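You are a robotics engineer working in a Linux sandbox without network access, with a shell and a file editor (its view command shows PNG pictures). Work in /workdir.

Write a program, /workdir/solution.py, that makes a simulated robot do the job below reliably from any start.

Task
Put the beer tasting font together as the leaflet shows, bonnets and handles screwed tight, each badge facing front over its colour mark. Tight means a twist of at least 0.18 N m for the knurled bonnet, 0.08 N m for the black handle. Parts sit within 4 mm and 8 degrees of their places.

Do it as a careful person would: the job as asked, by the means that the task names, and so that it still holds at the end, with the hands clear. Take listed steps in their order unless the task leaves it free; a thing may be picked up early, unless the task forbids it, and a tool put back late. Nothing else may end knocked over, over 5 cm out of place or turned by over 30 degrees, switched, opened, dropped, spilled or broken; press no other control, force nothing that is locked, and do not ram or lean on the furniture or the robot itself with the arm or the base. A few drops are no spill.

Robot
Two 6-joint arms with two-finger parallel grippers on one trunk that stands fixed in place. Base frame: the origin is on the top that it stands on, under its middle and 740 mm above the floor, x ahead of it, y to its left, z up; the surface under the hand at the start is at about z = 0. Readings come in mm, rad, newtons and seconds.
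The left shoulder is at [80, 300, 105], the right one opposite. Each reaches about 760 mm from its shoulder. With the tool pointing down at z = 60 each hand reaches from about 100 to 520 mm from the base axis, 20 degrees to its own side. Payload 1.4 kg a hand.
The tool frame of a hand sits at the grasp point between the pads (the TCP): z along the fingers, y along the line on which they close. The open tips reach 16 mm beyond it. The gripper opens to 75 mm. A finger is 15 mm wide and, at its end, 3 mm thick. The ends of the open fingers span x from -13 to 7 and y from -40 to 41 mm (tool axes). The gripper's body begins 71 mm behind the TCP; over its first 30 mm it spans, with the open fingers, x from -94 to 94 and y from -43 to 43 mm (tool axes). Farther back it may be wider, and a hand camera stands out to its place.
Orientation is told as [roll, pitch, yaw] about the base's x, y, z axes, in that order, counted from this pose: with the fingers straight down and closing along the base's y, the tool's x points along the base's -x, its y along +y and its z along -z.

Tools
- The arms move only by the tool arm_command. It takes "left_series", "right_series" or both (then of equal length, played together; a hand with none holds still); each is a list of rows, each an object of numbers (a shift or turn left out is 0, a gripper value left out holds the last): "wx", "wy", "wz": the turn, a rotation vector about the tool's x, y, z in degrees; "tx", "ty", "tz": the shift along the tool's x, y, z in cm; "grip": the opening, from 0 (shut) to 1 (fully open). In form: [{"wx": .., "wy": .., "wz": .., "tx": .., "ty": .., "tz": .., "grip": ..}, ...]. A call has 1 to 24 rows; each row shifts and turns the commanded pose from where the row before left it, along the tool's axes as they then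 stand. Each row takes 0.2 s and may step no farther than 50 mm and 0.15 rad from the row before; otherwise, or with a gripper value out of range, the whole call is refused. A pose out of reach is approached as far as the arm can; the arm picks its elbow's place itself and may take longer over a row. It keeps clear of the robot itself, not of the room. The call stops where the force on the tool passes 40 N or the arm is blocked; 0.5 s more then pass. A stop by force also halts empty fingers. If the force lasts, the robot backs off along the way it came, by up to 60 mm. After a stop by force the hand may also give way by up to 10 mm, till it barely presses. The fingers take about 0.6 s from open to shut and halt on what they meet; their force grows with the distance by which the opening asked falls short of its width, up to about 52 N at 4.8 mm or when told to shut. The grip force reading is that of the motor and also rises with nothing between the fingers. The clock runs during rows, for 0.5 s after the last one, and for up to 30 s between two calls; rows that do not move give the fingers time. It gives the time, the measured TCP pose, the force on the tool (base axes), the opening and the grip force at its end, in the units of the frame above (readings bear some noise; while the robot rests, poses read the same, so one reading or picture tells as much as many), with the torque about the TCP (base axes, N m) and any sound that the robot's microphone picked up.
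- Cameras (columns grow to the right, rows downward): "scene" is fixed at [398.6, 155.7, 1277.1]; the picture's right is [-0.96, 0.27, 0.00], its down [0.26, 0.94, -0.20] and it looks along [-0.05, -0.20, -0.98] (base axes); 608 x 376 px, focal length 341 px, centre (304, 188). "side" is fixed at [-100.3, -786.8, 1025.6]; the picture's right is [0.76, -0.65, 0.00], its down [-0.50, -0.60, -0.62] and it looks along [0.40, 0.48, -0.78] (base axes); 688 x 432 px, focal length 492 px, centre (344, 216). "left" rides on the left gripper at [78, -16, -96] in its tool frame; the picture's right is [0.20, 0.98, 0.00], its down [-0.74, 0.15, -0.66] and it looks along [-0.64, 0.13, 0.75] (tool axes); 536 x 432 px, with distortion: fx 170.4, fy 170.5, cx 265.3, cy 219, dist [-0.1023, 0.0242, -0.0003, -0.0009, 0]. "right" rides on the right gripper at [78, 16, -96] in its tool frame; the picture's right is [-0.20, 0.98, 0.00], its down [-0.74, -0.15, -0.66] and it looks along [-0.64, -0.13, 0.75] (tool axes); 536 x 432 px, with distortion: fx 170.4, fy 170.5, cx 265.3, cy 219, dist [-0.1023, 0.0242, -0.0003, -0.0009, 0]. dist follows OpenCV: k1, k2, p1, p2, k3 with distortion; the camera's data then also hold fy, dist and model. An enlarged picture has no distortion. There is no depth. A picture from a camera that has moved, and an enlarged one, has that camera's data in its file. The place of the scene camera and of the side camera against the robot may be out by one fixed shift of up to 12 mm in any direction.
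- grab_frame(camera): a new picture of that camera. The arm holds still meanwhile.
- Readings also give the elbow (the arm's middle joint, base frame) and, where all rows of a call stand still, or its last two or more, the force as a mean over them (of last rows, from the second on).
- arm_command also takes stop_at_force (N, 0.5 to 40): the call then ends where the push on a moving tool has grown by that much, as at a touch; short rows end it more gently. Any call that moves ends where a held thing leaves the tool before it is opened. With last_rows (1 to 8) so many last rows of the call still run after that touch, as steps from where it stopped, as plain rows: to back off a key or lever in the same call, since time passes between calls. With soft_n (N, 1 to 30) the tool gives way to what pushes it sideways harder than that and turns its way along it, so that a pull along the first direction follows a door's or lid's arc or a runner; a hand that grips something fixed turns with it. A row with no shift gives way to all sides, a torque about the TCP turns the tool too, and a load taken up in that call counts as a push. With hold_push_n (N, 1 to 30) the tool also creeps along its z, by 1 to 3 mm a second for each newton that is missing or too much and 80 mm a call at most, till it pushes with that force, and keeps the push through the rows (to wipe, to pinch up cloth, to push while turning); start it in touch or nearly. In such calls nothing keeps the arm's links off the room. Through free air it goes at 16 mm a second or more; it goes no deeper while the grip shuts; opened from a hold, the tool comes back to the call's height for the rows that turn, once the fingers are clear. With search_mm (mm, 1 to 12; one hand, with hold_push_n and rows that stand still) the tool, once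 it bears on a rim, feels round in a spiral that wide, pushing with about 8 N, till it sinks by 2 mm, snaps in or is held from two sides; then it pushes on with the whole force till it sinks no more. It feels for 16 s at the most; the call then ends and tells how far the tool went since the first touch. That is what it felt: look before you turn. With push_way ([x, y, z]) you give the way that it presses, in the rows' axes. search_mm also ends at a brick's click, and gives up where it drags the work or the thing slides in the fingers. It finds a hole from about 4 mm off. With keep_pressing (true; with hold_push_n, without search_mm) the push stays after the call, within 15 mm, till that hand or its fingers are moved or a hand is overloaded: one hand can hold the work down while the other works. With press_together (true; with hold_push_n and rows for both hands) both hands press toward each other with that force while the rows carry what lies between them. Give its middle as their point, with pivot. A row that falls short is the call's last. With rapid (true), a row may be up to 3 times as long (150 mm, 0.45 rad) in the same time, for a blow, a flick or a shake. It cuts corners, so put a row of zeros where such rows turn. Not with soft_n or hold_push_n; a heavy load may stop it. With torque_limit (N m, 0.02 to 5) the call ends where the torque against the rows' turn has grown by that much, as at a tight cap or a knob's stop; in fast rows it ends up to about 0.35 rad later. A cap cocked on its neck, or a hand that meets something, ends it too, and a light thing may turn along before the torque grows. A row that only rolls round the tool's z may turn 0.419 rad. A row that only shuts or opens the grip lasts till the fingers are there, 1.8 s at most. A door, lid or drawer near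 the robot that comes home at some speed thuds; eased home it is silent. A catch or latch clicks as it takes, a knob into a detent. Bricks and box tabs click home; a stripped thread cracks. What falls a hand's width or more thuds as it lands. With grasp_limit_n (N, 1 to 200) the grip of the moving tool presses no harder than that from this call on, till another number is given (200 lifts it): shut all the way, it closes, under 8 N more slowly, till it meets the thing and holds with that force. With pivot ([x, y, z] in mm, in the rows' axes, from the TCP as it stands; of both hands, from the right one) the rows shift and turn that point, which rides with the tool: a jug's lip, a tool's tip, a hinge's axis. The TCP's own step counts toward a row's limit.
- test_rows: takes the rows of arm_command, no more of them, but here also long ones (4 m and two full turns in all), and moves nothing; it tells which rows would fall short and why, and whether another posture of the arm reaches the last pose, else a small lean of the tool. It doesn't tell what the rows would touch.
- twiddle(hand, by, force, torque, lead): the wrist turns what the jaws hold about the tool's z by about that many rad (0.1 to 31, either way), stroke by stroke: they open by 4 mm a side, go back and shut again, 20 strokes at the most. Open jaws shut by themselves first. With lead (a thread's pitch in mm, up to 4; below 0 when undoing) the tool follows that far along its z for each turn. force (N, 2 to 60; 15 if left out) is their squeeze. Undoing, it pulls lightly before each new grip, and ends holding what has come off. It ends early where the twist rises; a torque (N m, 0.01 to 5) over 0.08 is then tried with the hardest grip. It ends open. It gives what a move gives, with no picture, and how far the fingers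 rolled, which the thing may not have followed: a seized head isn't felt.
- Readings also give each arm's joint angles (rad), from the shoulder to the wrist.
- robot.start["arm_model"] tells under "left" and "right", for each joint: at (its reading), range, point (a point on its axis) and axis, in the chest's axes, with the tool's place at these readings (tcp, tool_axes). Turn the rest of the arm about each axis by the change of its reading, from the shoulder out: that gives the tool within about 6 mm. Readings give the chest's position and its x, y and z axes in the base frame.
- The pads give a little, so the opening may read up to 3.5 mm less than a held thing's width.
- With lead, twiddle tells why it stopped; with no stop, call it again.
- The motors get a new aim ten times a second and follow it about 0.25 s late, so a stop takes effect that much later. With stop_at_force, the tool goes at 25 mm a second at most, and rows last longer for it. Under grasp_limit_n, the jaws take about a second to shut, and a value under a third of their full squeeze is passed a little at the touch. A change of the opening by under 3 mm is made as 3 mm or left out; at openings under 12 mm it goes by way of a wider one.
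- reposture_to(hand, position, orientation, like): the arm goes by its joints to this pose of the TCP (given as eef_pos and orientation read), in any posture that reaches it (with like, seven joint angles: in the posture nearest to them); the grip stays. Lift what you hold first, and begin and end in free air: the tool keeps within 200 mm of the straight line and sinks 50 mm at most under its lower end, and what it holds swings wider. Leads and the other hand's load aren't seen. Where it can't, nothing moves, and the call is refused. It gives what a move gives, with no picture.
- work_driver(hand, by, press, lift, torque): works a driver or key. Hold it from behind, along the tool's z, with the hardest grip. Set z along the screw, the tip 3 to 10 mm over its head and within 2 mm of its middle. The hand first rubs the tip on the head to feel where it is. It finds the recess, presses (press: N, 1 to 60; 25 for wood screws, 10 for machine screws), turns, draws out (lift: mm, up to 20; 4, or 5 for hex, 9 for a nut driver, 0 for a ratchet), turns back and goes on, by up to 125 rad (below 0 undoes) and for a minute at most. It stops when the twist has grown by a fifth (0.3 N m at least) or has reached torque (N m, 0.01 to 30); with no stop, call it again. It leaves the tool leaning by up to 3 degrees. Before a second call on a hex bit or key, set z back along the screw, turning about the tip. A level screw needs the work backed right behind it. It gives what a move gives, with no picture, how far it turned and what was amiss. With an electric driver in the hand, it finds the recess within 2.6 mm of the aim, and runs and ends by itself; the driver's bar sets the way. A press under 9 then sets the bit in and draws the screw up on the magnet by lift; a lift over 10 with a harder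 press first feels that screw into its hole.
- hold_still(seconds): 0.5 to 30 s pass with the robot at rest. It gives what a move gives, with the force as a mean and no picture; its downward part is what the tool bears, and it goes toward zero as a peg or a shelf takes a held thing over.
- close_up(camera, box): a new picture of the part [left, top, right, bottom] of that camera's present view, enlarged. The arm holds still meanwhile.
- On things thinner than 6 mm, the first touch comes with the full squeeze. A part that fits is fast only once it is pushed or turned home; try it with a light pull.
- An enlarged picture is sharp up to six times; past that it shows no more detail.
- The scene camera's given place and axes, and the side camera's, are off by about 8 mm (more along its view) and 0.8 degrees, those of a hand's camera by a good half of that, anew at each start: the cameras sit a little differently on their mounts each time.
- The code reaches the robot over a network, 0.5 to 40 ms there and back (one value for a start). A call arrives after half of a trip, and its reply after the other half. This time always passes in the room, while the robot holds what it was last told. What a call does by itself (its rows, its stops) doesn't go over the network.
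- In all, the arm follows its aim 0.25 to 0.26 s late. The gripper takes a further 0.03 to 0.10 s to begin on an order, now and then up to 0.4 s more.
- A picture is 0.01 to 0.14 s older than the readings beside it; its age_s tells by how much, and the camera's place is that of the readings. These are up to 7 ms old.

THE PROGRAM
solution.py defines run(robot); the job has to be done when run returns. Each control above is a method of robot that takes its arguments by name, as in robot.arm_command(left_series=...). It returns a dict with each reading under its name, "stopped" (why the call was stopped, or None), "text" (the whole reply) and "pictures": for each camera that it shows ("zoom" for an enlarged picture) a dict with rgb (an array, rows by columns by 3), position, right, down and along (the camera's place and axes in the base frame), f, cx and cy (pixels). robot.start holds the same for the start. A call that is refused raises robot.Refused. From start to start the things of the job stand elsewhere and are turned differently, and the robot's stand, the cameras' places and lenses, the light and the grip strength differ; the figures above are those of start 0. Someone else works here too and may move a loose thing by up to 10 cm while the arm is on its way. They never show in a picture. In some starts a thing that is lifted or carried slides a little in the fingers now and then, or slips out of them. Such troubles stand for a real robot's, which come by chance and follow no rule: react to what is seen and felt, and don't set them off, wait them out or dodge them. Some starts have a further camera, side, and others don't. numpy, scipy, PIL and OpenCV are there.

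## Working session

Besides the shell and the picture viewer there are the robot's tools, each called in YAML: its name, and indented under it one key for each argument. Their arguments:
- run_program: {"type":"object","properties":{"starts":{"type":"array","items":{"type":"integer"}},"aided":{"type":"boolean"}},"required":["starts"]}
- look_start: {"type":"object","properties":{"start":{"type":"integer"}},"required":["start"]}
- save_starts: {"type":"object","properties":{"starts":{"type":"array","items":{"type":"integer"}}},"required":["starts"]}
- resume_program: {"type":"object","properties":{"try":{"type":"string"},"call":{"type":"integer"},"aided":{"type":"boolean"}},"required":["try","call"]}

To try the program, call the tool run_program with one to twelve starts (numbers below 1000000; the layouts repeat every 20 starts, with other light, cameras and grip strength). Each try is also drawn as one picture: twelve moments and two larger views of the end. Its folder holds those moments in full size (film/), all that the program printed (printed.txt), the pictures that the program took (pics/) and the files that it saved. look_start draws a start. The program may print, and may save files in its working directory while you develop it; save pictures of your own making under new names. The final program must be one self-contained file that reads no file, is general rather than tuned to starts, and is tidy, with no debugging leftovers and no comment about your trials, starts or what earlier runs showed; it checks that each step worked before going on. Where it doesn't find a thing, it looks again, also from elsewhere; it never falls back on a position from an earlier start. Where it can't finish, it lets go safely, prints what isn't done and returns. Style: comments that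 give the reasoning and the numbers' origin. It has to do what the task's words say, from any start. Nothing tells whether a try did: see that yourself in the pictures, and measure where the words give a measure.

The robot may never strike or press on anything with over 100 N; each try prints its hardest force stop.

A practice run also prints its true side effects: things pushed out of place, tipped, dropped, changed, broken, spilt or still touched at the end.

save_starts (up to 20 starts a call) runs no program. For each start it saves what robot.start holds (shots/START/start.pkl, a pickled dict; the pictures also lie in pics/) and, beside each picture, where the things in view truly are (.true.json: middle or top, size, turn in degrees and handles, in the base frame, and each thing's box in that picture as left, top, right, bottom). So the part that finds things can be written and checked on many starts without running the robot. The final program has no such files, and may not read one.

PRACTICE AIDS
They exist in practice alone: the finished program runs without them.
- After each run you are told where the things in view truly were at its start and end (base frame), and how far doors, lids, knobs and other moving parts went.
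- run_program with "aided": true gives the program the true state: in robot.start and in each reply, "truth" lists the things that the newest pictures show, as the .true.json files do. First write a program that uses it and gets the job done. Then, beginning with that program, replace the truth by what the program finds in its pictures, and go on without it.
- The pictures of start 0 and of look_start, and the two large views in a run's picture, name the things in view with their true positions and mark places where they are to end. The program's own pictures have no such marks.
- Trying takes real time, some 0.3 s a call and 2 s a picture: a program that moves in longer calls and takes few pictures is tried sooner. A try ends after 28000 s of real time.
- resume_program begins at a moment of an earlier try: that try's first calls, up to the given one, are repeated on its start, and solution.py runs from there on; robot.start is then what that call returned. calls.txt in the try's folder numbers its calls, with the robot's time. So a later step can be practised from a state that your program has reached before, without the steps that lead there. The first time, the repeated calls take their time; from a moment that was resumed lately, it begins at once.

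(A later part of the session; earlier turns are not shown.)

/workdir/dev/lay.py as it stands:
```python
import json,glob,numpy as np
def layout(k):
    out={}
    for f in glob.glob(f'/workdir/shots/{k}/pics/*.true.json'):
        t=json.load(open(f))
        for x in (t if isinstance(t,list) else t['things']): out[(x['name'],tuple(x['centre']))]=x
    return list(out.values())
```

```bash
cd /workdir; cat src/h_plan.py src/i_skills.py
```

```text
# ======================================================================== choosing grasps

class Grasp:
    """The tool's pose G in a part's axes, the width held there, the opening to come with,
    the squeeze (N), and what speaks against it."""

    def __init__(self, G, width, opening, force, cost):
        self.G, self.width, self.opening, self.force, self.cost = G, width, opening, force, cost


def cornered(point, heading, tilt):
    """The tilted tool with the lowest corner of its fingertips at the point."""
    return pointing(point, heading, tilt) @ shift(*-PAD_CORNER)


# Round parts are held from the side, since the wrist cannot point straight down as high up as
# the taps. Opening, squeeze, and ways to hold: the tilts (degrees from the axis; below 0 with the
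# hand upside down), the height of the fingertips' corner, how far it reaches past the axis, the
# width there, and the cost. The later ways serve for parts that lie on the table.
ROUND = {'pin': (30, 20, [((35, 45, 55), 40, 1.5, 7.8, 0), ((60, 70), 42, -1, 7.8, .5), ((80, 90, 105), 42, 3, 7.8, .5),
                          ((-70, -90, -110), 48, 2, 7.8, 1)]),
         'washer': (38, 15, [((35, 45, 55), -1.5, .5, 20.9, 0), ((25, 35, 40), .9, .5, 20.9, .5)]),
         'bonnet': (50, 25, [((30, 37, 45, 55), 3, 2, 31.2, 0), ((60, 75, 90), 1.5, 5, 31.2, .5)]),
         'handle': (44, 25, [((45, 52, 60), 50, 7, 26.3, 0), ((60, 66, 72), 52, 5, 26.3, .3), ((80, 90, 105), 56, 8, 26.5, .5),
                             ((70, 90, 105, 120), 32, 7, 23.2, .7), ((-70, -90, -110, -125), 52, 7, 24.3, 1)])}


def list_grasps(kind):
    if kind in ROUND:
        opening, force, ways = ROUND[kind]
        return [Grasp(shift(z=height) @ turn(X, math.pi * (tilt < 0)) @ cornered((past, 0, 0), 0, abs(tilt) * DEG),
                      width, opening, force, cost) for tilts, height, past, width, cost in ways for tilt in tilts]
    if kind == 'badge':
        # By the rim and slanted, so that the camera passes between the handles; or by the faces.
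        disc = shift(z=47)
        rims = [Grasp(disc @ turn(X, way * roll * DEG) @ pointing((0, 0, 0), 0, tilt * DEG) @ shift(z=-9), 58, 70, 30, 0)
                for way in (1, -1) for roll in (10, 25, 35, 42, 48) for tilt in (0, 12, 18, 24, 38, 45, 52)]
        return rims + [Grasp(disc @ pointing((0, 0, 0), way * 90 * DEG, tilt * DEG) @ shift(z=-6), 8, 32, 30, .1)
                       for way in (1, -1) for tilt in (10, 25, 40, 50)]
    if kind == 'tray':
        return [Grasp(cornered((x, way * 26.7, 8), 0, tilt * DEG), 2, 26, 50, x / 100)
                for way in (1, -1) for x in (0, 18) for tilt in (5, 12, 20, 35)]
    return [Grasp(cornered((x, 0, 6.5), 0, tilt * DEG), 55.6, 68, 60, abs(x) / 300)
            for x, tilt in ((20, 0), (17, 5), (-47, 20), (49, 20), (-30, 35), (-38, 28), (0, 10))]


def symmetries(kind):
    """The turns about its own z that leave a part as it was."""
    count = 24 if kind in ROUND else 1 if kind == 'badge' else 2
    return [turn(Z, 2 * math.pi * k / count) for k in range(count)]


def way_off(part, T, tool):
    """The shift, as steep as the jaws allow, that takes open fingers off a part at T."""
    outline, way = part_outline(part), unit(Z - tool[2, 1] * tool[:3, 1])
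    depth = ((apply(T, outline[:, :3]) - apply(tool, PAD_CORNER)) @ way + outline[:, 3]).max()
    return shift(*way * max(depth + 10, 25))


class Stop:
    """A pose T in which a part is picked up or put down. It comes and goes along the direction
    way, and is free of what holds it from the distance entry on."""

    def __init__(self, part, T, entry=0., way=Z):
        self.part, self.T, self.entry, self.way, self.known = part, T, entry, way, {}

    def best(self, arm, grasp):
        """The ease of the grasp here, and the part's pose among its likes that gives it."""
        if (arm, grasp) not in self.known:
            options = [(-1., self.T)]
            for T in (self.T @ S for S in symmetries(self.part.kind)):
                tool = T @ grasp.G
                if tool[2, 2] < .4 and joint_room(solve_joints(arm.hand, tool)) > -.1:
                    poses = [tool, way_off(self.part, T, tool) @ tool, shift(*self.way * (self.entry + 6)) @ tool]
                    ease = arm.ease(poses, grasp.opening, self.part)
                    if ease > 0:
                        # A clear view counts much, a straight wrist a little.
                        ease *= .1 + .9 * arm.in_view(self.part, T, poses[1]) ** 2
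                        ease *= 1 - .05 * np.abs(arm.posture.joints(tool)[4:]).sum()
                    options.append((ease, T))
            self.known[arm, grasp] = max(options, key=lambda option: option[0])
        return self.known[arm, grasp]


class Carry:
    """One way to take a part from one stop to another."""

    def __init__(self, arm, grasp, start, end):
        self.arm, self.grasp, self.start, self.end = arm, grasp, start, end
        self.ease, self.start_T = start.best(arm, grasp)
        if self.ease > 0:
            other, self.end_T = end.best(arm, grasp)
            self.ease = min(self.ease, other)
        self.merit = self.ease / (1 + 4 * grasp.cost)

    def tool(self, height):
        """The tool's pose that has the held part so high over its place."""
        return shift(*self.end.way * height) @ self.end_T @ inv(self.arm.grip)

    def height(self):
        return (self.end.part.T[:3, 3] - self.end_T[:3, 3]) @ self.end.way


def best_carry(bench, grasps, start, end):
    carry = max((Carry(arm, grasp, start, end) for arm in bench.arms.values() for grasp in grasps),
                key=lambda carry: carry.merit)
    return carry if carry.ease > 0 else None


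# ======================================================================== picking and placing

def look_at_part(arm, part, least=.35):
    unsure = math.sqrt(np.trace(arm.expect(part)[1][:3, :3]))
    pictures = arm.pictures((part.centre(), max(part.radius, 25) + 2 * unsure + 8))
    if part.kind in PATCHES or part.centre()[2] > 12:
        sight_marks(arm, part.centre(), pictures)
    return arm.sight(part, pictures, least)


def raised(arm, T, width, ignore, most):
    """T, raised by as much of most as the arm can do in comfort."""
    for lift in np.linspace(most, 0, 4):
        if lift == 0 or arm.ease([shift(z=lift) @ T], width, ignore) > .1:
            return shift(z=lift) @ T


def reach_for(arm, part, grasp, least=.35):
    """Brings the open fingers round a part, looking anew from afar, from near and from there:
    someone may move it at the last moment."""
    def tool():
        return part.T @ grasp.G

    def look():
        if not look_at_part(arm, part, least) and arm.in_view(part, part.T, arm.tool()) > .5:
            raise Lost(f'the {part.name} is not where it was')

    arm.bench.clear_for(arm)
    off = way_off(part, part.T, tool())
    arm.travel(raised(arm, off @ tool(), grasp.opening, part, 60), grasp.opening)
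    look()
    if arm.ease([tool(), off @ tool()], grasp.opening, part) < -.25:
        raise Failed(f'the {part.name} cannot be taken this way')
    arm.nudge(off @ tool(), step=25)
    look()
    arm.settle(off @ tool(), 2.5)
    arm.nudge(tool(), step=10)
    look_at_part(arm, part, least)
    arm.settle(tool(), .8, tries=4)


def let_go(arm, part, opening):
    arm.open(opening)
    arm.nudge(way_off(part, part.T, arm.tool()) @ arm.tool(), learn=0, step=10)


def grip_doubt(part, grip, slide, swing):
    """The pads fix a part but for sliding and swinging between them; a disc held by its rim,
    or a handle by its round head, can also roll."""
    rolls = swing if part.kind in ('badge', 'handle') else 0
    carried = adjoint(inv(grip) @ shift(z=8))
    return carried @ spread(slide, .3, slide, max(rolls, .008), swing, max(rolls, .015)) @ carried.T


def respin(part, T):
    """Describes a part by T, another of the poses in which it looks the same."""
    carried = adjoint(inv(T) @ part.T)
    part.T, part.doubt = T, carried @ part.doubt @ carried.T


def pick(carry):
    arm, grasp, part = carry.arm, carry.grasp, carry.start.part
    respin(part, carry.start_T)
    reach_for(arm, part, grasp)
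    arm.close(grasp.force)
    if not arm.feels(grasp.width):
        let_go(arm, part, grasp.opening)
        raise Lost(f'the fingers missed the {part.name}')
    # Shutting has centred the part between the pads and squared it with them.
    arm.grip = twist(untwist(inv(arm.tool()) @ part.T @ grasp.G) * [1, 0, 1, 0, 1, 0]) @ inv(grasp.G)
    arm.held, arm.held_width, part.board = part, grasp.width, None
    arm.follow([shift(z=carry.start.entry + 10) @ arm.command], step=8)
    arm.glide(raised(arm, arm.tool(), grasp.width, part, 60), step=25)
    look_in_hand(arm, arm.pictures((part.centre(), part.radius + 15), wide=part.kind not in PATCHES))


def look_in_hand(arm, pictures):
    """Finds how the part sits in the fingers, in which it may have slid at any time."""
    for slide, swing, least in ((1.5, .04, .45), (4, .15, .35)):
        arm.held.doubt = grip_doubt(arm.held, arm.grip, slide, swing)
        if arm.sight(arm.held, pictures, least):
            return True
    return False


def place(carry, insist=True):
    """Brings the held part to its stop, lowers it till it sits, and lets go. If it does not
    go in, it is lifted again; or, without insist, let go where it stands."""
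    arm, stop, part, bench = carry.arm, carry.end, carry.end.part, carry.arm.bench
    long, spot = part.kind not in PATCHES, carry.end_T[:3, 3] + stop.way * stop.entry
    arm.travel(carry.tool(46 + stop.entry) if long else raised(arm, carry.tool(stop.entry + 6), arm.held_width, part, 24))
    for gap in (7, 4):
        pictures = arm.pictures((spot, 150 if long else 65))
        sight_marks(arm, spot, pictures)
        look_in_hand(arm, pictures)
        if long:
            # The fingers hide the far end of a long part, so its own camera cannot tell where
            # along its length it is held.
            part.doubt[0, 0] += 25
            bench.watch(part)
        arm.nudge(carry.tool(stop.entry + gap))
        arm.settle(carry.tool(stop.entry + gap), .7, arm.grip[:3, 3], tries=5)
        LOG('over', part.T[:3, 3] - carry.end_T[:3, 3])
    if not lower(carry) and insist:
        arm.nudge(carry.tool(stop.entry + 6), learn=0)
        raise Failed(f'the {part.name} does not go in')
    let_go(arm, part, carry.grasp.opening)


# Where a hole is felt for: mm along the camera's line of sight, which is the less sure, and across.
FEELING = ((2, 0), (-2, 0), (0, 1.5), (0, -1.5), (3.5, 0), (-3.5, 0), (-2.5, 2.5), (2.5, 2.5),
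           (2.5, -2.5), (-2.5, -2.5), (-5, 0), (5, 0))


def lower(carry):
    """Lowers the held part in steps of 6 mm, so that it presses with 6 N at most on a rim that
    it meets, and rubs it about there till it sinks on. Returns whether it got down."""
    arm, part, way = carry.arm, carry.end.part, carry.end.way
    sideways = unit(np.cross(way, part.centre() - apply(arm.tool(), arm.mount[:3, 3])))
    asides, aside = (np.array(FEELING) @ [np.cross(sideways, way), sideways]).tolist(), np.zeros(3)
    if part.kind == 'tray':
        # It lands on one corner. An end that has come down on a rail slides off it.
        asides = [along * carry.end_T[:3, 0] for along in (7, -7, 0)]
    while carry.height() > 1.5:
        before = carry.height()
        arm.nudge(shift(*aside) @ carry.tool(max(before - 6, -3)), learn=.5, step=4, pressing=way)
        LOG('down', np.round(aside, 1), part.T[:3, 3] - carry.end_T[:3, 3], arm.value('force'))
        if before - carry.height() < 1:
            if not asides or carry.height() < 3 and part.kind != 'tray':
                break
            aside = asides.pop(0)
            LOG('rub', round(carry.height(), 1))
    return carry.height() < (6.5 if part.kind == 'tray' else 3)


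def poke(bench, part, path, leading):
    """Leads the shut fingertips along a path in the font's axes, coming and going from above.
    The path is that of their foremost edge if leading, else that of their lowest. Each point
    comes with a shift by which the aim lies beyond it: the soft arm presses with 1 N per mm."""
    points = [np.add(path[0][0], (-15, 0, 40)), np.add(path[0][0], (0, 0, 12)),
              *(point for point, _ in path), np.add(path[-1][0], (-15, 0, 30))]

    def tips(heading, tilt, aside):
        ahead = leading * (13 * math.cos(tilt) * math.cos(heading) + 3.4 * abs(math.sin(heading)))
        return [bench.font.T @ cornered(point + np.array([-ahead, aside, 0]), heading, tilt) for point in points]

    ways = itertools.product(np.arange(-60, 61, 15) * DEG, np.arange(38, 57, 3) * DEG, (0,) if leading else (0, -47, 47))
    # Pressing from above is best done toward the end that is higher.
    slope = (inv(bench.font.T) @ part.T)[:3, 2] @ -Y
    options = [(arm.ease(tips(*way), 0, part) - .1 * abs(way[0]) + slope * way[2] / 4, arm, way)
               for way in ways for arm in bench.arms.values()]
    ease, arm, way = max(options, key=lambda option: option[0])
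    LOG('poke', arm.hand, ease, way)
    if ease < -.25:
        raise Failed(f'no finger reaches the {part.name}')
    far, near, *touches, last = tips(*way)
    bench.clear_for(arm)
    arm.travel(far, 0)
    arm.sight(bench.font, arm.pictures((part.centre(), 150)))
    arm.nudge(near)
    arm.settle(near, 1.2, tries=2)
    for T, (_, beyond) in zip(touches, path):
        arm.nudge(shift(*bench.font.T[:3, :3] @ beyond) @ T, learn=.5 * (not any(beyond[:2])), step=4, pressing=unit(beyond))
        LOG('touch', arm.miss(T), arm.value('force'))
    arm.nudge(last, learn=0, step=12)
    return arm


def push_home(bench, part, z):
    """Pushes the tray, or the grid on it, by the middle of its front till it is at the fence."""
    front, home = min(apply(inv(bench.font.T), part.centre())[0], TRAY_X - 4) - 28, FENCE_X - 55.5
    return poke(bench, part, [((x, 0, z), (beyond, 0, 0)) for x, beyond in ((front - 8, 0), (home, 8), (home - 14, 0))], True)


def drag_forward(bench, grid):
    """Drags a grid that rides on the tray's rim forward, and to and fro about its middle."""
    x, y, z = apply(inv(bench.font.T) @ grid.T, (0, 0, grid.height))
    way = [(x, y), (x - 9, 0), (x - 9, 5), (x - 9, -5), (x - 9, 0)]
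    poke(bench, grid, [((x - 14, y, z), (0, 0, -9)) for x, y in way] + [((x - 23, 0, z + 10), (0, 0, 0))], False)


# ======================================================================== screwing

# How far the part sinks in its three turns (mm), and the twist at which turning stops (N m).
# The twists are well over the 0.18 and 0.08 asked for, as the wrist reads them only to 0.1.
THREADS = {'bonnet': (4., .32), 'handle': (3., .22)}
STROKE_STEP = 8 * DEG


def best_stroke(bench, part):
    """The arm, the grasp and the headings, falling, for the longest free stroke round a part."""
    options, headings = [], np.arange(16, -17, -1) * STROKE_STEP
    for arm, grasp in itertools.product(bench.arms.values(), list_grasps(part.kind)):
        if grasp.cost < .4:
            tools = [flat(*part.T[:2, 3], heading, part.T[2, 3]) @ grasp.G for heading in headings]
            eases = [arm.ease([T, shift(z=-4) @ T], grasp.opening, part) for T in tools]
            for first in range(len(tools)):
                if eases[first] > 0 and arm.ease([way_off(part, part.T, tools[first]) @ tools[first]], grasp.opening, part) > 0:
                    options += [((last - first) * math.sqrt(min(eases[first:last + 1])) / (1 + grasp.cost), arm, grasp, headings[first:last + 1])
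                                for last in range(first + 3, min(first + 13, len(tools))) if min(eases[first:last + 1]) > 0]
    if not options:
        raise Failed(f'no arm can turn the {part.name}')
    return max(options, key=lambda option: option[0])[1:]


def screw(bench, part, seat):
    """Screws a part that rests on its thread down to seat, stroke by stroke, till two strokes
    running are stopped by the twist."""
    drop, torque = THREADS[part.kind]
    arm, grasp, headings = best_stroke(bench, part)
    LOG('stroke', arm.hand, headings[[0, -1]] / DEG, lean_of(grasp.G @ FINGERS_DOWN) / DEG)
    turned, stops = 0., 0

    def rest(heading):
        return flat(*seat[:2, 3], heading, seat[2, 3] + drop * max(1 - turned / (6 * math.pi), 0))

    bench.put(part, rest(headings[0]), spread(.3, .3, 1.5, .005, .005, .001))
    reach_for(arm, part, grasp, least=0)
    while stops < 2 and turned < 10 * math.pi:
        arm.close(38)
        if not arm.feels(grasp.width):
            let_go(arm, part, grasp.opening)
            raise Lost(f'the {part.name} is not on its tap')
        before = arm.tool()
        # A push of some newtons, from aiming 2 mm low, starts the thread.
        free = arm.nudge(*[shift(z=-2) @ rest(h) @ grasp.G for h in headings[1:]], learn=0, step=49, torque_limit=torque)
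        stroke = yaw_of(before @ inv(arm.tool()))
        turned, stops = turned + stroke, 0 if free else stops + 1
        LOG('turn', round(stroke / DEG), round(turned / DEG), free, arm.value('wrist_torque'), arm.value('force'), arm.miss(rest(headings[0] - stroke) @ grasp.G))
        arm.open(grasp.opening)
        part.T = rest(headings[0])
        if stops < 2:
            back = [h for h in headings[::-1] if h > headings[0] - stroke + STROKE_STEP / 2] or headings[:1]
            arm.nudge(*[rest(h) @ grasp.G for h in back], learn=.3, step=49)
            arm.settle(part.T @ grasp.G, 2, tries=2)
    let_go(arm, part, grasp.opening)
    LOG('screwed', stops, round(turned / DEG))
    if stops < 2:
        raise Failed(f'the {part.name} does not get tight')
```

```bash
cd /workdir; cat src/j_job.py; cat dev/harness.py dev/off.py; cat mk lg vf v
```

```text
# ======================================================================== the job

# For each kind: the height of its foot when the job is done, when it is let go, and when it
# first meets something on the way down (mm over the table), measured on the assembled font.
HEIGHTS = {'pin': (172, 172, 198), 'washer': (198, 202, 238), 'bonnet': (191, 195, 238),
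           'handle': (224.5, 227.5, 238), 'badge': (199, 199, 215)}


def relays(bench, part):
    """Stops at which a part may be put down to be gripped anew."""
    stops = [Stop(part, T, 16) for T in stored_places(bench, part.kind)]
    front, spots = apply(bench.font.T, (-240, -30, 0)), []
    others = [thing for thing in bench.obstacles() if thing is not part]
    for spot in sorted(np.c_[lattice((120, 30), (420, 30)) + (290, -50), np.full(9 * 29, 15)], key=lambda p: math.dist(p, front)):
        if (len(spots) < 4 and all(math.dist(spot, other) > 110 for other in spots)
                and all(thing.distance(spot[None])[0] > part.radius + 15 for thing in others)):
            spots.append(spot)
    return stops + [Stop(part, T, 4) for spot in spots for T in resting_poses(bench, part, spot, 8)
                    if not (part.kind == 'pin' and T[2, 2] > .9)]


def next_carry(bench, goal):
    """The carry to the goal, or else the first of two or three that lead there."""
    part, grasps = goal.part, list_grasps(goal.part.kind)
    start = Stop(part, part.T, 16)
    direct = best_carry(bench, grasps, start, goal)
    if direct:
        return direct
    stops = relays(bench, part)
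    firsts = [carry for carry in (best_carry(bench, grasps, start, stop) for stop in stops) if carry]
    lasts = {stop: best_carry(bench, grasps, stop, goal) for stop in stops}
    twos = [carry for carry in firsts if lasts[carry.end]]
    if twos:
        return max(twos, key=lambda carry: min(carry.merit, lasts[carry.end].merit))
    for carry in sorted(firsts, key=lambda carry: -carry.merit):
        if any(lasts[stop] and best_carry(bench, grasps, carry.end, stop) for stop in stops):
            return carry
    raise Failed(f'no arm can bring the {part.name} to its place')


def confirm(bench, arm, part, T, doubt):
    """Looks whether a part is near T, from where the arm is and then from two other sides."""
    for turned_by in (None, -.5, .5):
        bench.put(part, T, doubt)
        if turned_by is not None:
            arm = go_and_see(bench, part.centre(), 220 if part.radius > 100 else 150, 45 * DEG, turned_by, arm)
        if arm and look_at_part(arm, part):
            if part.kind not in PATCHES:
                part.doubt = part.doubt + spread(1, 1, 1, .01, .003, .003)
                bench.watch(part)
                truth('tray', 'grid')
            LOG('confirm', part.name, untwist(inv(T) @ part.T) * ([1] * 3 + [1 / DEG] * 3))
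            return
    raise Lost(f'the {part.name} is not where it was put')


def sits(part, T, within=3.):
    """Whether the part is so near T; 4 mm are allowed."""
    middle = np.linalg.norm(part.centre() - apply(T, part.middle))
    return middle < within and min(apart(part.T, T @ S)[1] for S in symmetries(part.kind)) < 10 * DEG


def deliver(carry):
    """Picks the part up and places it. If it will not go in, it is put back where it was."""
    pick(carry)
    for _ in range(3):
        try:
            return place(carry)
        except Failed as failure:
            LOG('TROUBLE', failure)
            if not carry.arm.held:
                raise
    place(Carry(carry.arm, carry.grasp, carry.start, carry.start), insist=False)
    raise Lost(f'the {carry.start.part.name} does not go in')


def bring(bench, goal, done):
    """Carries a part to the goal, come what may, till done(arm) says that it sits there."""
    part, trouble = goal.part, 'it does not sit right'
    for _ in range(12):
        if part not in bench.things:
            hunt(bench, part)
            LOG('found', part.name, part.centre(), part.T[:3, 2])
        carry = next_carry(bench, goal)
        LOG('carry', part.name, carry.arm.hand, 'final' if carry.end is goal else carry.end.T[:3, 3], round(carry.ease, 2), untwist(carry.grasp.G).round(1))
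        try:
            deliver(carry)
            if carry.end is not goal:
                confirm(bench, carry.arm, part, carry.end_T, resting_doubt(part, carry.end_T, 4))
            elif done(carry.arm):
                return
        except Failed as failure:
            trouble = failure
            LOG('TROUBLE', failure)
            if carry.arm.held:
                raise
            if isinstance(failure, Lost):
                bench.forget(part)
    raise Failed(f'the {part.name} is not in its place: {trouble}')


def fit_tray(bench):
    """The hand would hit the spouts over the tray's place. So the tray is set down with only
    its back 19 mm between the rails, and pushed in from there."""
    tray, = bench.all('tray')
    outside, home = (bench.font.T @ flat(x, 0, math.pi / 2, PLATE_TOP) for x in (-141.5, TRAY_X))

    def look(arm, T):
        confirm(bench, go_and_see(bench, tray.centre(), 220, 40 * DEG, 0., arm), tray, T, spread(2.5, 2.5, 2, .01, .015, .015))

    def done(arm):
        look(arm, outside)
        for _ in range(3):
            if tray.centre()[2] > PLATE_TOP + 13.5:
                break
            look(push_home(bench, tray, PLATE_TOP + 9), home)
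            if sits(tray, home):
                return True
        return False

    bring(bench, Stop(tray, outside, 10), done)
    bench.put(tray, home)


def seated(arm, grid, home):
    """Whether, seen from low in front, the grid matches better lying in the tray than riding
    6 mm up with its feet on the rim, at the back or at either end. Its bright front edge over
    the black tray and its back edge tell most."""
    bench, pictures = arm.bench, arm.pictures((grid.centre(), 155))
    arm.sight(bench.font, pictures)
    lines = [Line((-134, 27.8, 6.2), (134, 27.8, 6.2), -Z, BRIGHT, 4.), Line((-134, -27.8, 13.8), (134, -27.8, 13.8), Z, ANY, 3.)]
    riding = [shift(0, -4, 3) @ turn(X, -.115)] + [shift(z=3) @ turn(Y, s * .023) for s in (-1, 1)]
    fits = [search([(p, grid.solids + lines) for p in pictures], home @ S, spread(2.5, 1.5, .4, .004, .001, .008), bench.blockers(grid))
            for S in [np.eye(4)] + riding]
    best = max(fits, key=lambda fit: fit.score)
    bench.note(arm.hand, grid, pictures, best)
    LOG('seated', np.array([f.score for f in fits]), untwist(inv(home) @ best.T))
    truth('tray', 'grid')
    bench.put(grid, best.T)
    return best is fits[0]


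def fit_grid(bench):
    """To pass under the spouts, the grid is held leaning by 45 degrees. Its front edge is set on
    the tray's rim; let go, it tips down, and its chamfered feet centre it. They do so from 2 mm
    too far back to 6 mm too far forward, and a push mends the latter, so the aim is forward."""
    grid, = bench.all('grid')
    hinge = shift(TRAY_X - 27.8, 0, PLATE_TOP + 22.2)
    leaning, home = (bench.font.T @ shift(x) @ hinge @ turn(Y, -lean) @ flat(27.8, 0, math.pi / 2, -6.2)
                     for x, lean in ((-4, 45 * DEG), (0, 0)))

    def done(arm):
        for attempt in range(5):
            arm = go_and_see(bench, apply(home, grid.middle), 220, 40 * DEG, 0., arm) if attempt % 2 == 0 else None
            if arm:
                confirm(bench, arm, grid, home, spread(3, 3, 2, .05, .01, .02))
            if not sits(grid, home, 20):
                break
            if seated(push_home(bench, grid, PLATE_TOP + 22), grid, home):
                return True
            drag_forward(bench, grid)
        return False

    bring(bench, Stop(grid, leaning, 10, leaning[:3, 2]), done)


def fit_three(bench, kind):
    """Puts a part of this kind on each tap, or each badge in its socket; the easiest first."""
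    final, let_go_at, met_at = HEIGHTS[kind]
    while any(part not in bench.fitted for part in bench.all(kind)):
        taken = [y for part, y in bench.fitted.items() if part.kind == kind]
        goals = {Stop(part, bench.font.T @ shift(TAP_X * (kind != 'badge'), y, let_go_at), met_at - let_go_at): y
                 for part in bench.all(kind) if part not in bench.fitted
                 for y, colour in zip((TAP_PITCH, 0, -TAP_PITCH), bench.marks) if y not in taken and part.colour in (None, colour)}
        goal = first_goal(bench, goals)
        part, seat = goal.part, shift(z=final - let_go_at) @ goal.T
        rests = goal.T if kind in THREADS else seat

        def done(arm):
            confirm(bench, arm, part, rests, spread(.8, .8, 2.5, .02, .02, .02))
            if not sits(part, rests):
                return False
            bench.put(part, rests)
            if kind in THREADS:
                screw(bench, part, seat)
            return True

        bring(bench, goal, done)
        bench.fitted[part] = goals[goal]
        checkpoint(bench)


def first_goal(bench, goals):
    """Of the goals (with their y) on the leftmost place that can be served without regripping,
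    the one whose part is the easiest to bring."""
    def merit(goal):
        part = goal.part
        carry = part in bench.things and best_carry(bench, list_grasps(part.kind), Stop(part, part.T, 16), goal)
        return carry.merit if carry else 0.

    for y in sorted(set(goals.values()), reverse=True):
        merits = {goal: merit(goal) for goal in goals if goals[goal] == y}
        if max(merits.values()) > 0:
            return max(merits, key=merits.get)
    return max(goals, key=goals.get)


def set_down(arm):
    """Lowers what the hand holds onto the table in front of the arm, and lets go."""
    part = arm.held
    if part:
        for stop in relays(arm.bench, part):
            for T in (stop.T @ S @ inv(arm.grip) for S in symmetries(part.kind)):
                if arm.held and arm.ease([T, shift(z=30) @ T], arm.held_width, part) > 0:
                    arm.travel(shift(z=30) @ T)
                    arm.glide(T, step=5)
                    let_go(arm, part, min(arm.held_width + 20, FULL_WIDTH))


def get_ready(bench):
    survey(bench)
    bench.marks = read_marks(bench)
    check_boards(bench)
    LOG(bench.marks, 'font', bench.font.T[:2, 3])


STEPS = [('finding the parts', get_ready), ('the tray', fit_tray), ('the grid', fit_grid)]
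STEPS += [(f'the {kind}s', functools.partial(fit_three, kind=kind)) for kind in HEIGHTS]


def run(robot):
    rest(Bench(robot))


def rest(bench):
    robot = bench.robot
    steps = STEPS[getattr(bench, 'stage', 0):]
    try:
        while steps:
            steps[0][1](bench)
            steps.pop(0)
            bench.stage = len(STEPS) - len(steps); checkpoint(bench)
        print('The font is put together.')
    except Failed as failure:
        LOG(traceback.format_exc()); checkpoint(bench)
        print(f'Stopped, as {failure}. Not done:', ', '.join(name for name, _ in steps))
    try:
        for arm in bench.arms.values():
            set_down(arm)
        bench.clear_for()
    except Failed as failure:
        print(f'The hands are not parked, as {failure}.')


# ---------------------------------------------------------------- practice harness (not in the final program)
import pickle, time, traceback, os
np.set_printoptions(precision=2, suppress=True, linewidth=200)
class Spy:
    def __init__(s, robot, n=0):
        s._r, s.n, s.log, s.start, s.Refused, s.truth = robot, n, [], robot.start, robot.Refused, robot.start.get('truth')
    def __getattr__(s, k):
        f = getattr(s._r, k)
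        def call(**kw):
            s.n += 1
            r = f(**kw)
            if r.get('truth'): s.truth = r['truth']
            s.log.append((s.n, k, kw, {a: b for a, b in r.items() if a != 'pictures'}))
            if k == 'arm_command' and r['stopped']: LOG('stopped', r['stopped'])
            return r
        return call
class Pk(pickle.Pickler):
    def persistent_id(s, o):
        if isinstance(o, Spy): return 'robot'
        if isinstance(o, type) and globals().get(o.__name__) is o and o.__module__ == Bench.__module__: return o.__name__
class Upk(pickle.Unpickler):
    def persistent_load(s, k): return SPY if k == 'robot' else globals()[k]
def checkpoint(b):
    r = b.readings; b.readings = {k: v for k, v in r.items() if k != 'pictures'}
    for a in b.arms.values(): a.lens.cache = {}
    for ps in b.earlier.values():
        for p in ps: p.cache = {}
    with open(f'ck{SPY.n}.pkl', 'wb') as f: Pk(f).dump(b)
    LOG('checkpoint', SPY.n)
def restore(path):
    SPY.n = int(path.split('ck')[-1].split('.')[0])
    BENCHES.append(Upk(open('/workdir/runs/' + path, 'rb')).load()); b = BENCHES[-1]
    for n, C in b.cameras.items():
        if isinstance(C, np.ndarray): b.cameras[n] = b.earlier[n][0]
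    for p in b.parts: p.solids = part_model(p.kind, p.colour).solids
    return b
def LOG(*a):
    with open('log.txt', 'a') as f: print(f'[{SPY.n}]', *a, file=f)
def draw(p, items, blockers=(), px=5):
    im = np.ascontiguousarray(p.rgb).copy()
    for solids, T in items:
        E = seen_edges(p, solids, T, blockers, px)
        for (u, v), e in zip(p.pixels(apply(inv(p.C) @ T, E[:, :3])), E):
            cv2.circle(im, (int(u * 16), int(v * 16)), 12, (0, 255, 0) if np.any(e[9:12]) else (255, 0, 255), -1, cv2.LINE_AA, 4)
    return im
NOTES = [0]
def note(self, camera, thing, pictures, fit):
    NOTES[0] += 1
    LOG('fit', NOTES[0], camera, thing.name, f'{min(fit.score,fit.all_round):.2f} {fit.hits:.0f} x', fit.x[:3], fit.x[3:] / DEG, 'sd', np.sqrt(np.diag(fit.cov))[:3])
    os.makedirs('fits', exist_ok=True)
    bl = self.blockers(thing)
    ims = [draw(p, [(thing.solids, fit.T)], bl) for p in pictures]
    h = max(i.shape[0] for i in ims)
    im = np.hstack([np.pad(i[::-1, ::-1] if camera in SIDE else i, ((0, h - len(i)), (0, 0), (0, 0))) for i in ims])
    cv2.imwrite(f'fits/{NOTES[0]:03d}_{SPY.n}_{camera}_{thing.name.replace(" ", "")}.jpg', im[..., ::-1], [1, 92])
    if KEEP:
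        ps = []
        for p in pictures:
            q = Picture.__new__(Picture); q.__dict__ = {**p.__dict__, 'cache': {}, 'C': p.C.copy()}; ps.append(q)
        with open(f'fits/{NOTES[0]:03d}.pkl', 'wb') as f: Pk(f).dump(dict(pictures=ps, thing=thing, T=fit.T, x=fit.x, blockers=bl))
KEEP = True
Bench.note = note
def truth(*names):
    SPY.grab_frame(camera='scene')
    for t in SPY.truth or ():
        if any(n in t['name'] for n in names): LOG('  truth', t['name'], t['centre'], 'yaw', t.get('yaw'), 'tilt', t.get('tilt'), t.get('foot_top_z'))
BENCHES = []
_init = Bench.__init__
def init(self, robot): BENCHES.append(self); _init(self, robot)
Bench.__init__ = init
real_run = globals().get('run')
def run(robot):
    global SPY
    SPY = Spy(robot)
    try: (globals().get('experiment') or real_run)(SPY)
    except Exception: LOG(traceback.format_exc()); print(traceback.format_exc().splitlines()[-1])
    finally: BENCHES and checkpoint(BENCHES[-1]); pickle.dump(SPY.log, open('calls.pkl', 'wb'))
import glob,pickle,sys,time,os
exec(''.join(open(f).read() for f in sorted(glob.glob('/workdir/src/*.py'))))
exec(open('/workdir/dev/lay.py').read())
np.set_printoptions(precision=2, suppress=True, linewidth=200)
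FONTS=[(442,-125),(427,-139),(408,-250),(421,-143),(438,-167),(468,-143),(378,-94),(365,-88),(436,-45),(409,-162),(396,-79),(387,-67),(448,-147),(439,-55),(460,-140),(452,-12),(440,-55),(429,-142),(335,-81),(430,-118)]
class Rb: pass
def fake(k):
    r=Rb();r.start=pickle.load(open(f'/workdir/shots/{k}/start.pkl','rb'));b=Bench(r);b.readings=dict(r.start)
    for h in SIDE: setp(b,h,park_pose(h))
    b.font=font_model();b.put(b.font,flat(*FONTS[k]))
    L=layout(k);g=lambda n:[x for x in L if n in x['name'] and 'board' not in x['name']]
    P=lambda x,d=0:flat(*x['centre'][:2],(x['yaw']+d)*DEG)
    pin=min(g('pin'),key=lambda x:x['centre'][0])
    for m,T in ((parts_board_model(),P(pin,90)@shift(75,45)),(handle_board_model(),P(g('yellow')[0],90)@shift(0,28))):
        b.put(m,T)
        for kind,y,z in STORED[m.name]:
            for x in (-75,0,75):
                p=part_model(kind);p.board=m;b.put(p,T@shift(x,y,z))
    for n in ('tray','grid'): b.put(part_model(n),P(g(n)[0]))
    for x in L:
        if 'leaflet' in x['name'] or 'card' in x['name']: b.cards=getattr(b,'cards',[])+[x]
    return b
def parts(b,kind): return [t for t in b.things if t.kind==kind]
def setp(b,h,T):
    b.readings[h+'_eef_pos']=T[:3,3];b.readings[h+'_orientation']=Rotation.from_matrix((T@FINGERS_DOWN)[:3,:3]).as_euler('xyz');b.arms[h].command=T
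class Upk(pickle.Unpickler):
    def persistent_load(s,k): return None if k=='robot' else globals()[k]
def ld(p): return Upk(open(p,'rb')).load()
#!/bin/sh
cd /workdir; cat src/*.py dev/harness.py "$@" > solution.py; python -m py_compile solution.py
#!/usr/bin/env python3
# lg RUN [from [to]] [-a]: compact log
import sys,glob,re
a=[x for x in sys.argv[1:] if x[0]!='-'];d=glob.glob(f'/workdir/runs/{a[0]}*')[0];lo=int(a[1]) if len(a)>1 else 0;hi=int(a[2]) if len(a)>2 else 1e9
out='';n=0
for l in open(d+'/log.txt'):
    m=re.match(r'\[(\d+)\] (.*)',l)
    if m: n=int(m[1]);l=m[2]
    if not lo<=n<=hi or re.match(r' *(File "|[~^]+ *$|try: |rest\(|raise |Traceback|$)',l): continue
    l=re.sub(r'\[ +','[',re.sub(r' +',' ',l.rstrip()))
    f=re.match(r'fit (\d+) (\w+) (.*) (\d\.\d\d) (\d+) x \[(.*?)\] \[(.*?)\]',l)
    if f and '-a' not in sys.argv:
        x=max(abs(float(v)) for v in f[6].split());out+='' if '-q' in sys.argv and float(f[4])>.5 and x<3.5 else f' #{f[1]}{f[3].split()[-1][:3]}{f[4][1:]}/{f[5]}'+(f'^{x:.0f}' if x>1.5 else '')
    elif l.startswith(('over','down','turn','checkpoint','touch','rub','poke','stroke','confirm')) and '-a' not in sys.argv and '-m' not in sys.argv:
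        if l[:2]=='tu' and 'False' in l: out+=' t'+l.split()[1]+('' if 'True' in l else '!')
        if l[:2]=='ch': out+=f' ck{n}'
        if l[0]=='r': out+=' r'+l.split()[1]
        if l[:2]=='co': out+=' c'+str(max(abs(round(float(v),1)) for v in l.split('[')[1].split()[:3]))
    else: out+=f'\n[{n}] '+l[:230]
print(out)
#!/usr/bin/env python3
# vf RUN scale n n n ... : fits side by side
import sys,glob
from PIL import Image,ImageDraw
run,sc=sys.argv[1],float(sys.argv[2]);d=glob.glob(f'/workdir/runs/{run}*')[0];ims=[]
for n in sys.argv[3:]:
    z=n.endswith('z');f=glob.glob(f'{d}/fits/{int(n.rstrip("z")):03d}_*.jpg')[0];i=Image.open(f)
    if z and i.width>700: i=i.crop((i.width-536,0,i.width,i.height))
    i=i.resize((int(i.width*sc),int(i.height*sc)),Image.LANCZOS);ImageDraw.Draw(i).text((2,2),f.split('/')[-1],fill=(255,255,0));ims.append(i)
x=y=h=0;pos=[];wd=0
for i in ims:
    if x+i.width>1620 and x: x=0;y+=h;h=0
    pos.append((x,y));x+=i.width;h=max(h,i.height);wd=max(wd,x)
W=Image.new('RGB',(wd,y+h))
for i,p in zip(ims,pos): W.paste(i,p)
W.save('/tmp/a.png')
#!/usr/bin/env python3
import sys,glob
sys.path.insert(0,'/workdir/dev')
from PIL import Image,ImageDraw
import os
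cols=int(sys.argv[1]);sc=float(sys.argv[2]);fs=sys.argv[3:]
ims=[]
for f in fs:
    i=Image.open(f).convert('RGB')
    if i.width>1000 and 'film' not in f: i=i.crop((i.width-536,0,i.width,i.height))
    if f.endswith('.png') and i.size==(536,432): i=i.rotate(180)
    i=i.resize((int(i.width*sc),int(i.height*sc)),Image.LANCZOS);ImageDraw.Draw(i).text((2,2),os.path.basename(f),fill=(255,255,0));ims.append(i)
w=max(i.width for i in ims);h=max(i.height for i in ims)
W=Image.new('RGB',(w*min(cols,len(ims)),h*((len(ims)+cols-1)//cols)))
for k,i in enumerate(ims): W.paste(i,(k%cols*w,k//cols*h))
W.save('/tmp/a.png')
```

```bash
cd /workdir; ./lg 032_start3 139 252 -a | cut -c1-170; ./vf 032_start3 0.75 70 72 74 76 78 80
```

```text
[139]  truth narrow drip tray [336.0, -150.0, 19.0] yaw -90.0 tilt 0 [8.0, 30.0]
[139]  truth drip grid [329.0, -616.0, 7.0] yaw -144.0 tilt 0 [0.0, 14.0]
[139] confirm tray [0.01 -1.04 -0.74 0.4 -0.08 -0.08]
[139] checkpoint 139
[139] carry grid right final 0.93 [27. 0. 22.5 0. 3.1 0. ]
[143] fit 59 right grid 0.60 281 x [-0.34 0.58 -1.11] [0.17 -0.06 -0.46] sd [3.37 0.17 0.96]
[146] fit 60 right grid 0.54 282 x [-0.45 -0.49 -0.18] [0. -0.06 -0.22] sd [3.32 0.16 0.6 ]
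[149] fit 61 right grid 0.58 303 x [-0.22 0.56 -0.04] [0.05 0.05 0.01] sd [3.16 0.14 0.43]
[158] fit 62 right grid 0.59 257 x [-0.4 -0.15 1.42] [-0.05 1.08 0.3 ] sd [1.29 0.15 0.4 ]
[162] fit 63 right font 0.74 290 x [0.45 -0.21 1.02] [-0.06 -0.17 -0.02] sd [0.33 0.44 0.2 ]
[162] fit 64 right grid 0.54 305 x [0.33 -0.54 -0.1 ] [-0.04 -1.52 0.34] sd [1.34 0.13 0.37]
[163] fit 65 scene font 0.65 176 x [0.33 -0.21 0.22] [-0. 0.01 0. ] sd [0.7 0.39 0.71]
[163] fit 66 scene grid 0.16 6 x [-0.06 0. 0. ] [-0. -0. 0.] sd [2.31 0.71 0.81]
[164] fit 67 side font 0.85 469 x [0.04 0.03 -0.19] [0. -0.01 0. ] sd [0.53 0.82 0.51]
[164] fit 68 side grid 0.70 180 x [-0.88 0.21 -0.04] [-0. 0.01 -0.04] sd [1.99 0.45 0.8 ]
[170] over [-12.26 0.32 11.48]
[172] fit 69 right font 0.42 178 x [0.14 0.17 -0.35] [0. 0.05 0. ] sd [0.28 0.51 0.17]
[172] fit 70 right grid 0.60 286 x [-0.17 -0.15 -0.34] [0.02 0.33 -0.01] sd [1.34 0.15 0.44]
[173] fit 71 scene font 0.69 199 x [0.29 -0.23 0.18] [0. 0.01 0. ] sd [0.67 0.37 0.69]
[173] fit 72 scene grid 0.27 9 x [0.16 -0.01 -0. ] [-0. 0. -0.] sd [1.6 0.71 0.84]
[174] fit 73 side font 0.83 442 x [0.1 0.01 -0.14] [0. -0. 0.] sd [0.53 0.82 0.53]
[174] fit 74 side grid 0.71 182 x [0.69 0.3 0.03] [-0.01 0.03 -0.03] sd [2.04 0.45 0.82]
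[177] over [-10.12 -0.06 9.51]
[178] down [0. 0. 0.] [-5.5 0.62 6.92] [-1.5, -0.3, 0.5]
[179] down [0. 0. 0.] [-2.68 -0.68 0.81] [-0.3, 5.3, -0.6]
[180] down [0. 0. 0.] [2.64 -0.7 -0.81] [-1.1, -0.4, -0.7]
[185] fit 75 right font 0.67 240 x [0.03 -1.76 -0.65] [-0.15 0.05 -0.16] sd [0.27 0.41 0.33]
[185] fit 76 right grid 0.61 298 x [-0.9 -2.55 1. ] [0.84 0.43 1.13] sd [1.08 1.11 0.78]
[186] fit 77 scene font 0.81 189 x [0.22 -0.34 0.21] [0. 0. 0.] sd [0.62 0.35 0.77]
[186] fit 78 scene grid 0.79 180 x [-0.66 0.82 -0.42] [-0.01 -0.07 0.15] sd [0.92 1.1 1.39]
[187] fit 79 side font 0.83 343 x [0.05 0.03 -0.06] [0. -0. -0.] sd [0.56 0.82 0.58]
[187] fit 80 side grid 0.80 290 x [-0.1 -0.26 0.08] [-0.12 -0.07 0.1 ] sd [1.1 0.96 0.95]
[188]  truth narrow drip tray [335.0, -150.0, 19.0] yaw -90.0 tilt 0 [8.0, 30.0]
[188]  truth drip grid [337.0, -159.0, 34.0] yaw -89.0 tilt 1 [24.0, 44.0]
[188] confirm grid [-1.5 -2.09 0.72 0.72 0.26 1.34]
[188] poke right 1.0 (np.float64(0.0), np.float64(0.8203047484373349), 0)
[191] fit 81 right font 0.69 234 x [-0.39 0.83 -0.2 ] [0.07 0.02 0.09] sd [0.38 0.33 0.26]
[194] touch [0.38 -0.36 0.88] [-0.8, -0.5, 0.8]
[195] touch [3.52 -2. -5.34] [-3.0, -1.1, 0.0]
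[196] touch [1.95 1.05 -2.4 ] [1.5, 1.6, 0.7]
[199] fit 82 right font 0.60 188 x [-0.16 -0.11 -0.25] [-0.05 0.02 0.01] sd [0.4 0.41 0.28]
[199] fit 83 right grid 0.58 898 x [0.18 -0.92 0.42] [-0.04 0.06 0.9 ] sd [1.39 1.03 0.2 ]
[199] seated [0.63 0.28 0.32 0.67] [0.19 -0.92 3.41 -0. 0.02 0.02]
[200]  truth narrow drip tray [335.0, -150.0, 19.0] yaw -90.0 tilt 0 [8.0, 30.0]
[200]  truth drip grid [339.0, -160.0, 34.0] yaw -89.0 tilt 1 [24.0, 44.0]
[200] poke right 1.2830236278462837 (np.float64(0.0), np.float64(0.8726646259971648), -47)
[203] fit 84 right font 0.63 226 x [0.84 -1.28 0.28] [-0.06 -0.03 -0.19] sd [0.34 0.46 0.26]
[206] touch [4.64 1.32 -1.58] [-1.4, 1.6, 3.5]
[207] touch [5.84 2.53 -1.27] [2.0, -0.5, 0.7]
[208] touch [3.63 -0.96 -0.98] [1.0, -2.9, -1.7]
[209] touch [-1.64 2.38 -3.32] [1.9, 4.4, 3.5]
[210] touch [-0.83 -2.96 -4.14] [-0.6, -2.2, 1.8]
[211] touch [-5.68 -3.19 -3.88] [3.1, -1.3, -4.0]
[212] poke right 1.0 (np.float64(0.0), np.float64(0.8203047484373349), 0)
[215] fit 85 right font 0.70 232 x [-0.65 0.54 -0.75] [0.01 0.08 0.1 ] sd [0.39 0.4 0.25]
[217] touch [-0.75 0.07 0.05] [0.1, 0.5, 1.5]
[218] touch [3.43 -1.42 -4.32] [1.8, 1.8, 1.4]
[219] touch [0.96 0.99 -1.52] [2.3, 1.1, 0.1]
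[222] fit 86 right font 0.68 206 x [0. 0.18 0.07] [0. 0. 0.02] sd [0.37 0.34 0.26]
[222] fit 87 right grid 0.51 774 x [-0.74 -1.14 0.3 ] [0.04 0.04 0.91] sd [1.01 0.8 0.27]
[222] seated [0.5 0.59 0.36 0.45] [-0.74 -5.1 3.42 -0.11 0. 0.02]
[223]  truth narrow drip tray [335.0, -150.0, 19.0] yaw -90.0 tilt 0 [8.0, 30.0]
[223]  truth drip grid [340.0, -162.0, 31.0] yaw -88.0 tilt 0 [24.0, 38.0]
[223] poke right 1.008068464510591 (np.float64(0.0), np.float64(0.8726646259971648), -47)
[226] fit 88 right font 0.75 248 x [0.5 -1.19 0.01] [-0.07 -0.03 -0.15] sd [0.3 0.36 0.23]
[228] touch [2.61 0.56 -4.31] [-6.4, -2.9, 1.0]
[229] touch [4.85 2. -4.29] [5.5, 0.6, 0.5]
[230] touch [2.52 -0.5 -4.19] [-0.5, -2.3, 0.2]
[231] touch [0.96 1.79 -3.02] [-1.7, 0.5, 0.9]
[232] touch [0.49 -0.93 -3.62] [-0.5, -1.0, 1.3]
[233] touch [-5.99 -3.64 -3.58] [-0.1, -2.8, -4.8]
[237] fit 89 right font 0.76 257 x [-0.24 0.15 -0.24] [-0. 0.05 0.03] sd [0.25 0.36 0.3 ]
[237] fit 90 right grid 0.63 306 x [0.01 -0.45 -0.11] [0.49 0.09 0.53] sd [1.04 0.98 0.69]
[238] fit 91 scene font 0.80 192 x [0.2 -0.36 0.16] [0. 0. 0.] sd [0.62 0.35 0.77]
[238] fit 92 scene grid 0.72 180 x [0.25 0.39 -0.25] [0.12 0.03 0.05] sd [1.08 1.03 1.31]
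[239] fit 93 side font 0.82 340 x [0.04 0.02 -0.08] [0. -0. -0.] sd [0.56 0.82 0.57]
[239] fit 94 side grid 0.81 290 x [0.12 0.08 0.13] [0.04 0.02 -0.09] sd [1.14 0.9 0.93]
[240]  truth narrow drip tray [335.0, -150.0, 19.0] yaw -90.0 tilt 0 [8.0, 30.0]
[240]  truth drip grid [336.0, -161.0, 31.0] yaw -89.0 tilt 0 [24.0, 38.0]
[240] confirm grid [0.3 -0.05 -0.16 0.65 0.14 0.48]
[240] poke right 1.0 (np.float64(0.0), np.float64(0.8203047484373349), 0)
[243] fit 95 right font 0.67 223 x [-0.25 0.09 -0.33] [0.02 0.03 0.02] sd [0.37 0.33 0.28]
[246] touch [-0.36 -0. 0.86] [-0.9, 0.5, 1.6]
[247] touch [2.97 -3.21 -5.77] [-3.8, 1.4, -1.2]
[248] touch [1.73 1.39 -1.38] [4.9, 2.7, 0.9]
[251] fit 96 right font 0.67 200 x [0.23 0.19 0.47] [0.06 -0.03 -0.01] sd [0.37 0.37 0.27]
[251] fit 97 right grid 0.62 950 x [0.55 -1.85 0.7 ] [0. 0.06 0.84] sd [1.26 1. 0.2 ]
[251] seated [0.7 0.6 0.36 0.47] [0.55 -1.85 0.7 0. 0. 0.01]
[252]  truth narrow drip tray [336.0, -150.0, 19.0] yaw -90.0 tilt 0 [8.0, 30.0]
[252]  truth drip grid [339.0, -161.0, 31.0] yaw -89.0 tilt 0 [24.0, 38.0]
[252] checkpoint 252
[252] carry pin right final 0.99 [-1.9 0. 57.1 0. 2.5 0. ]
```

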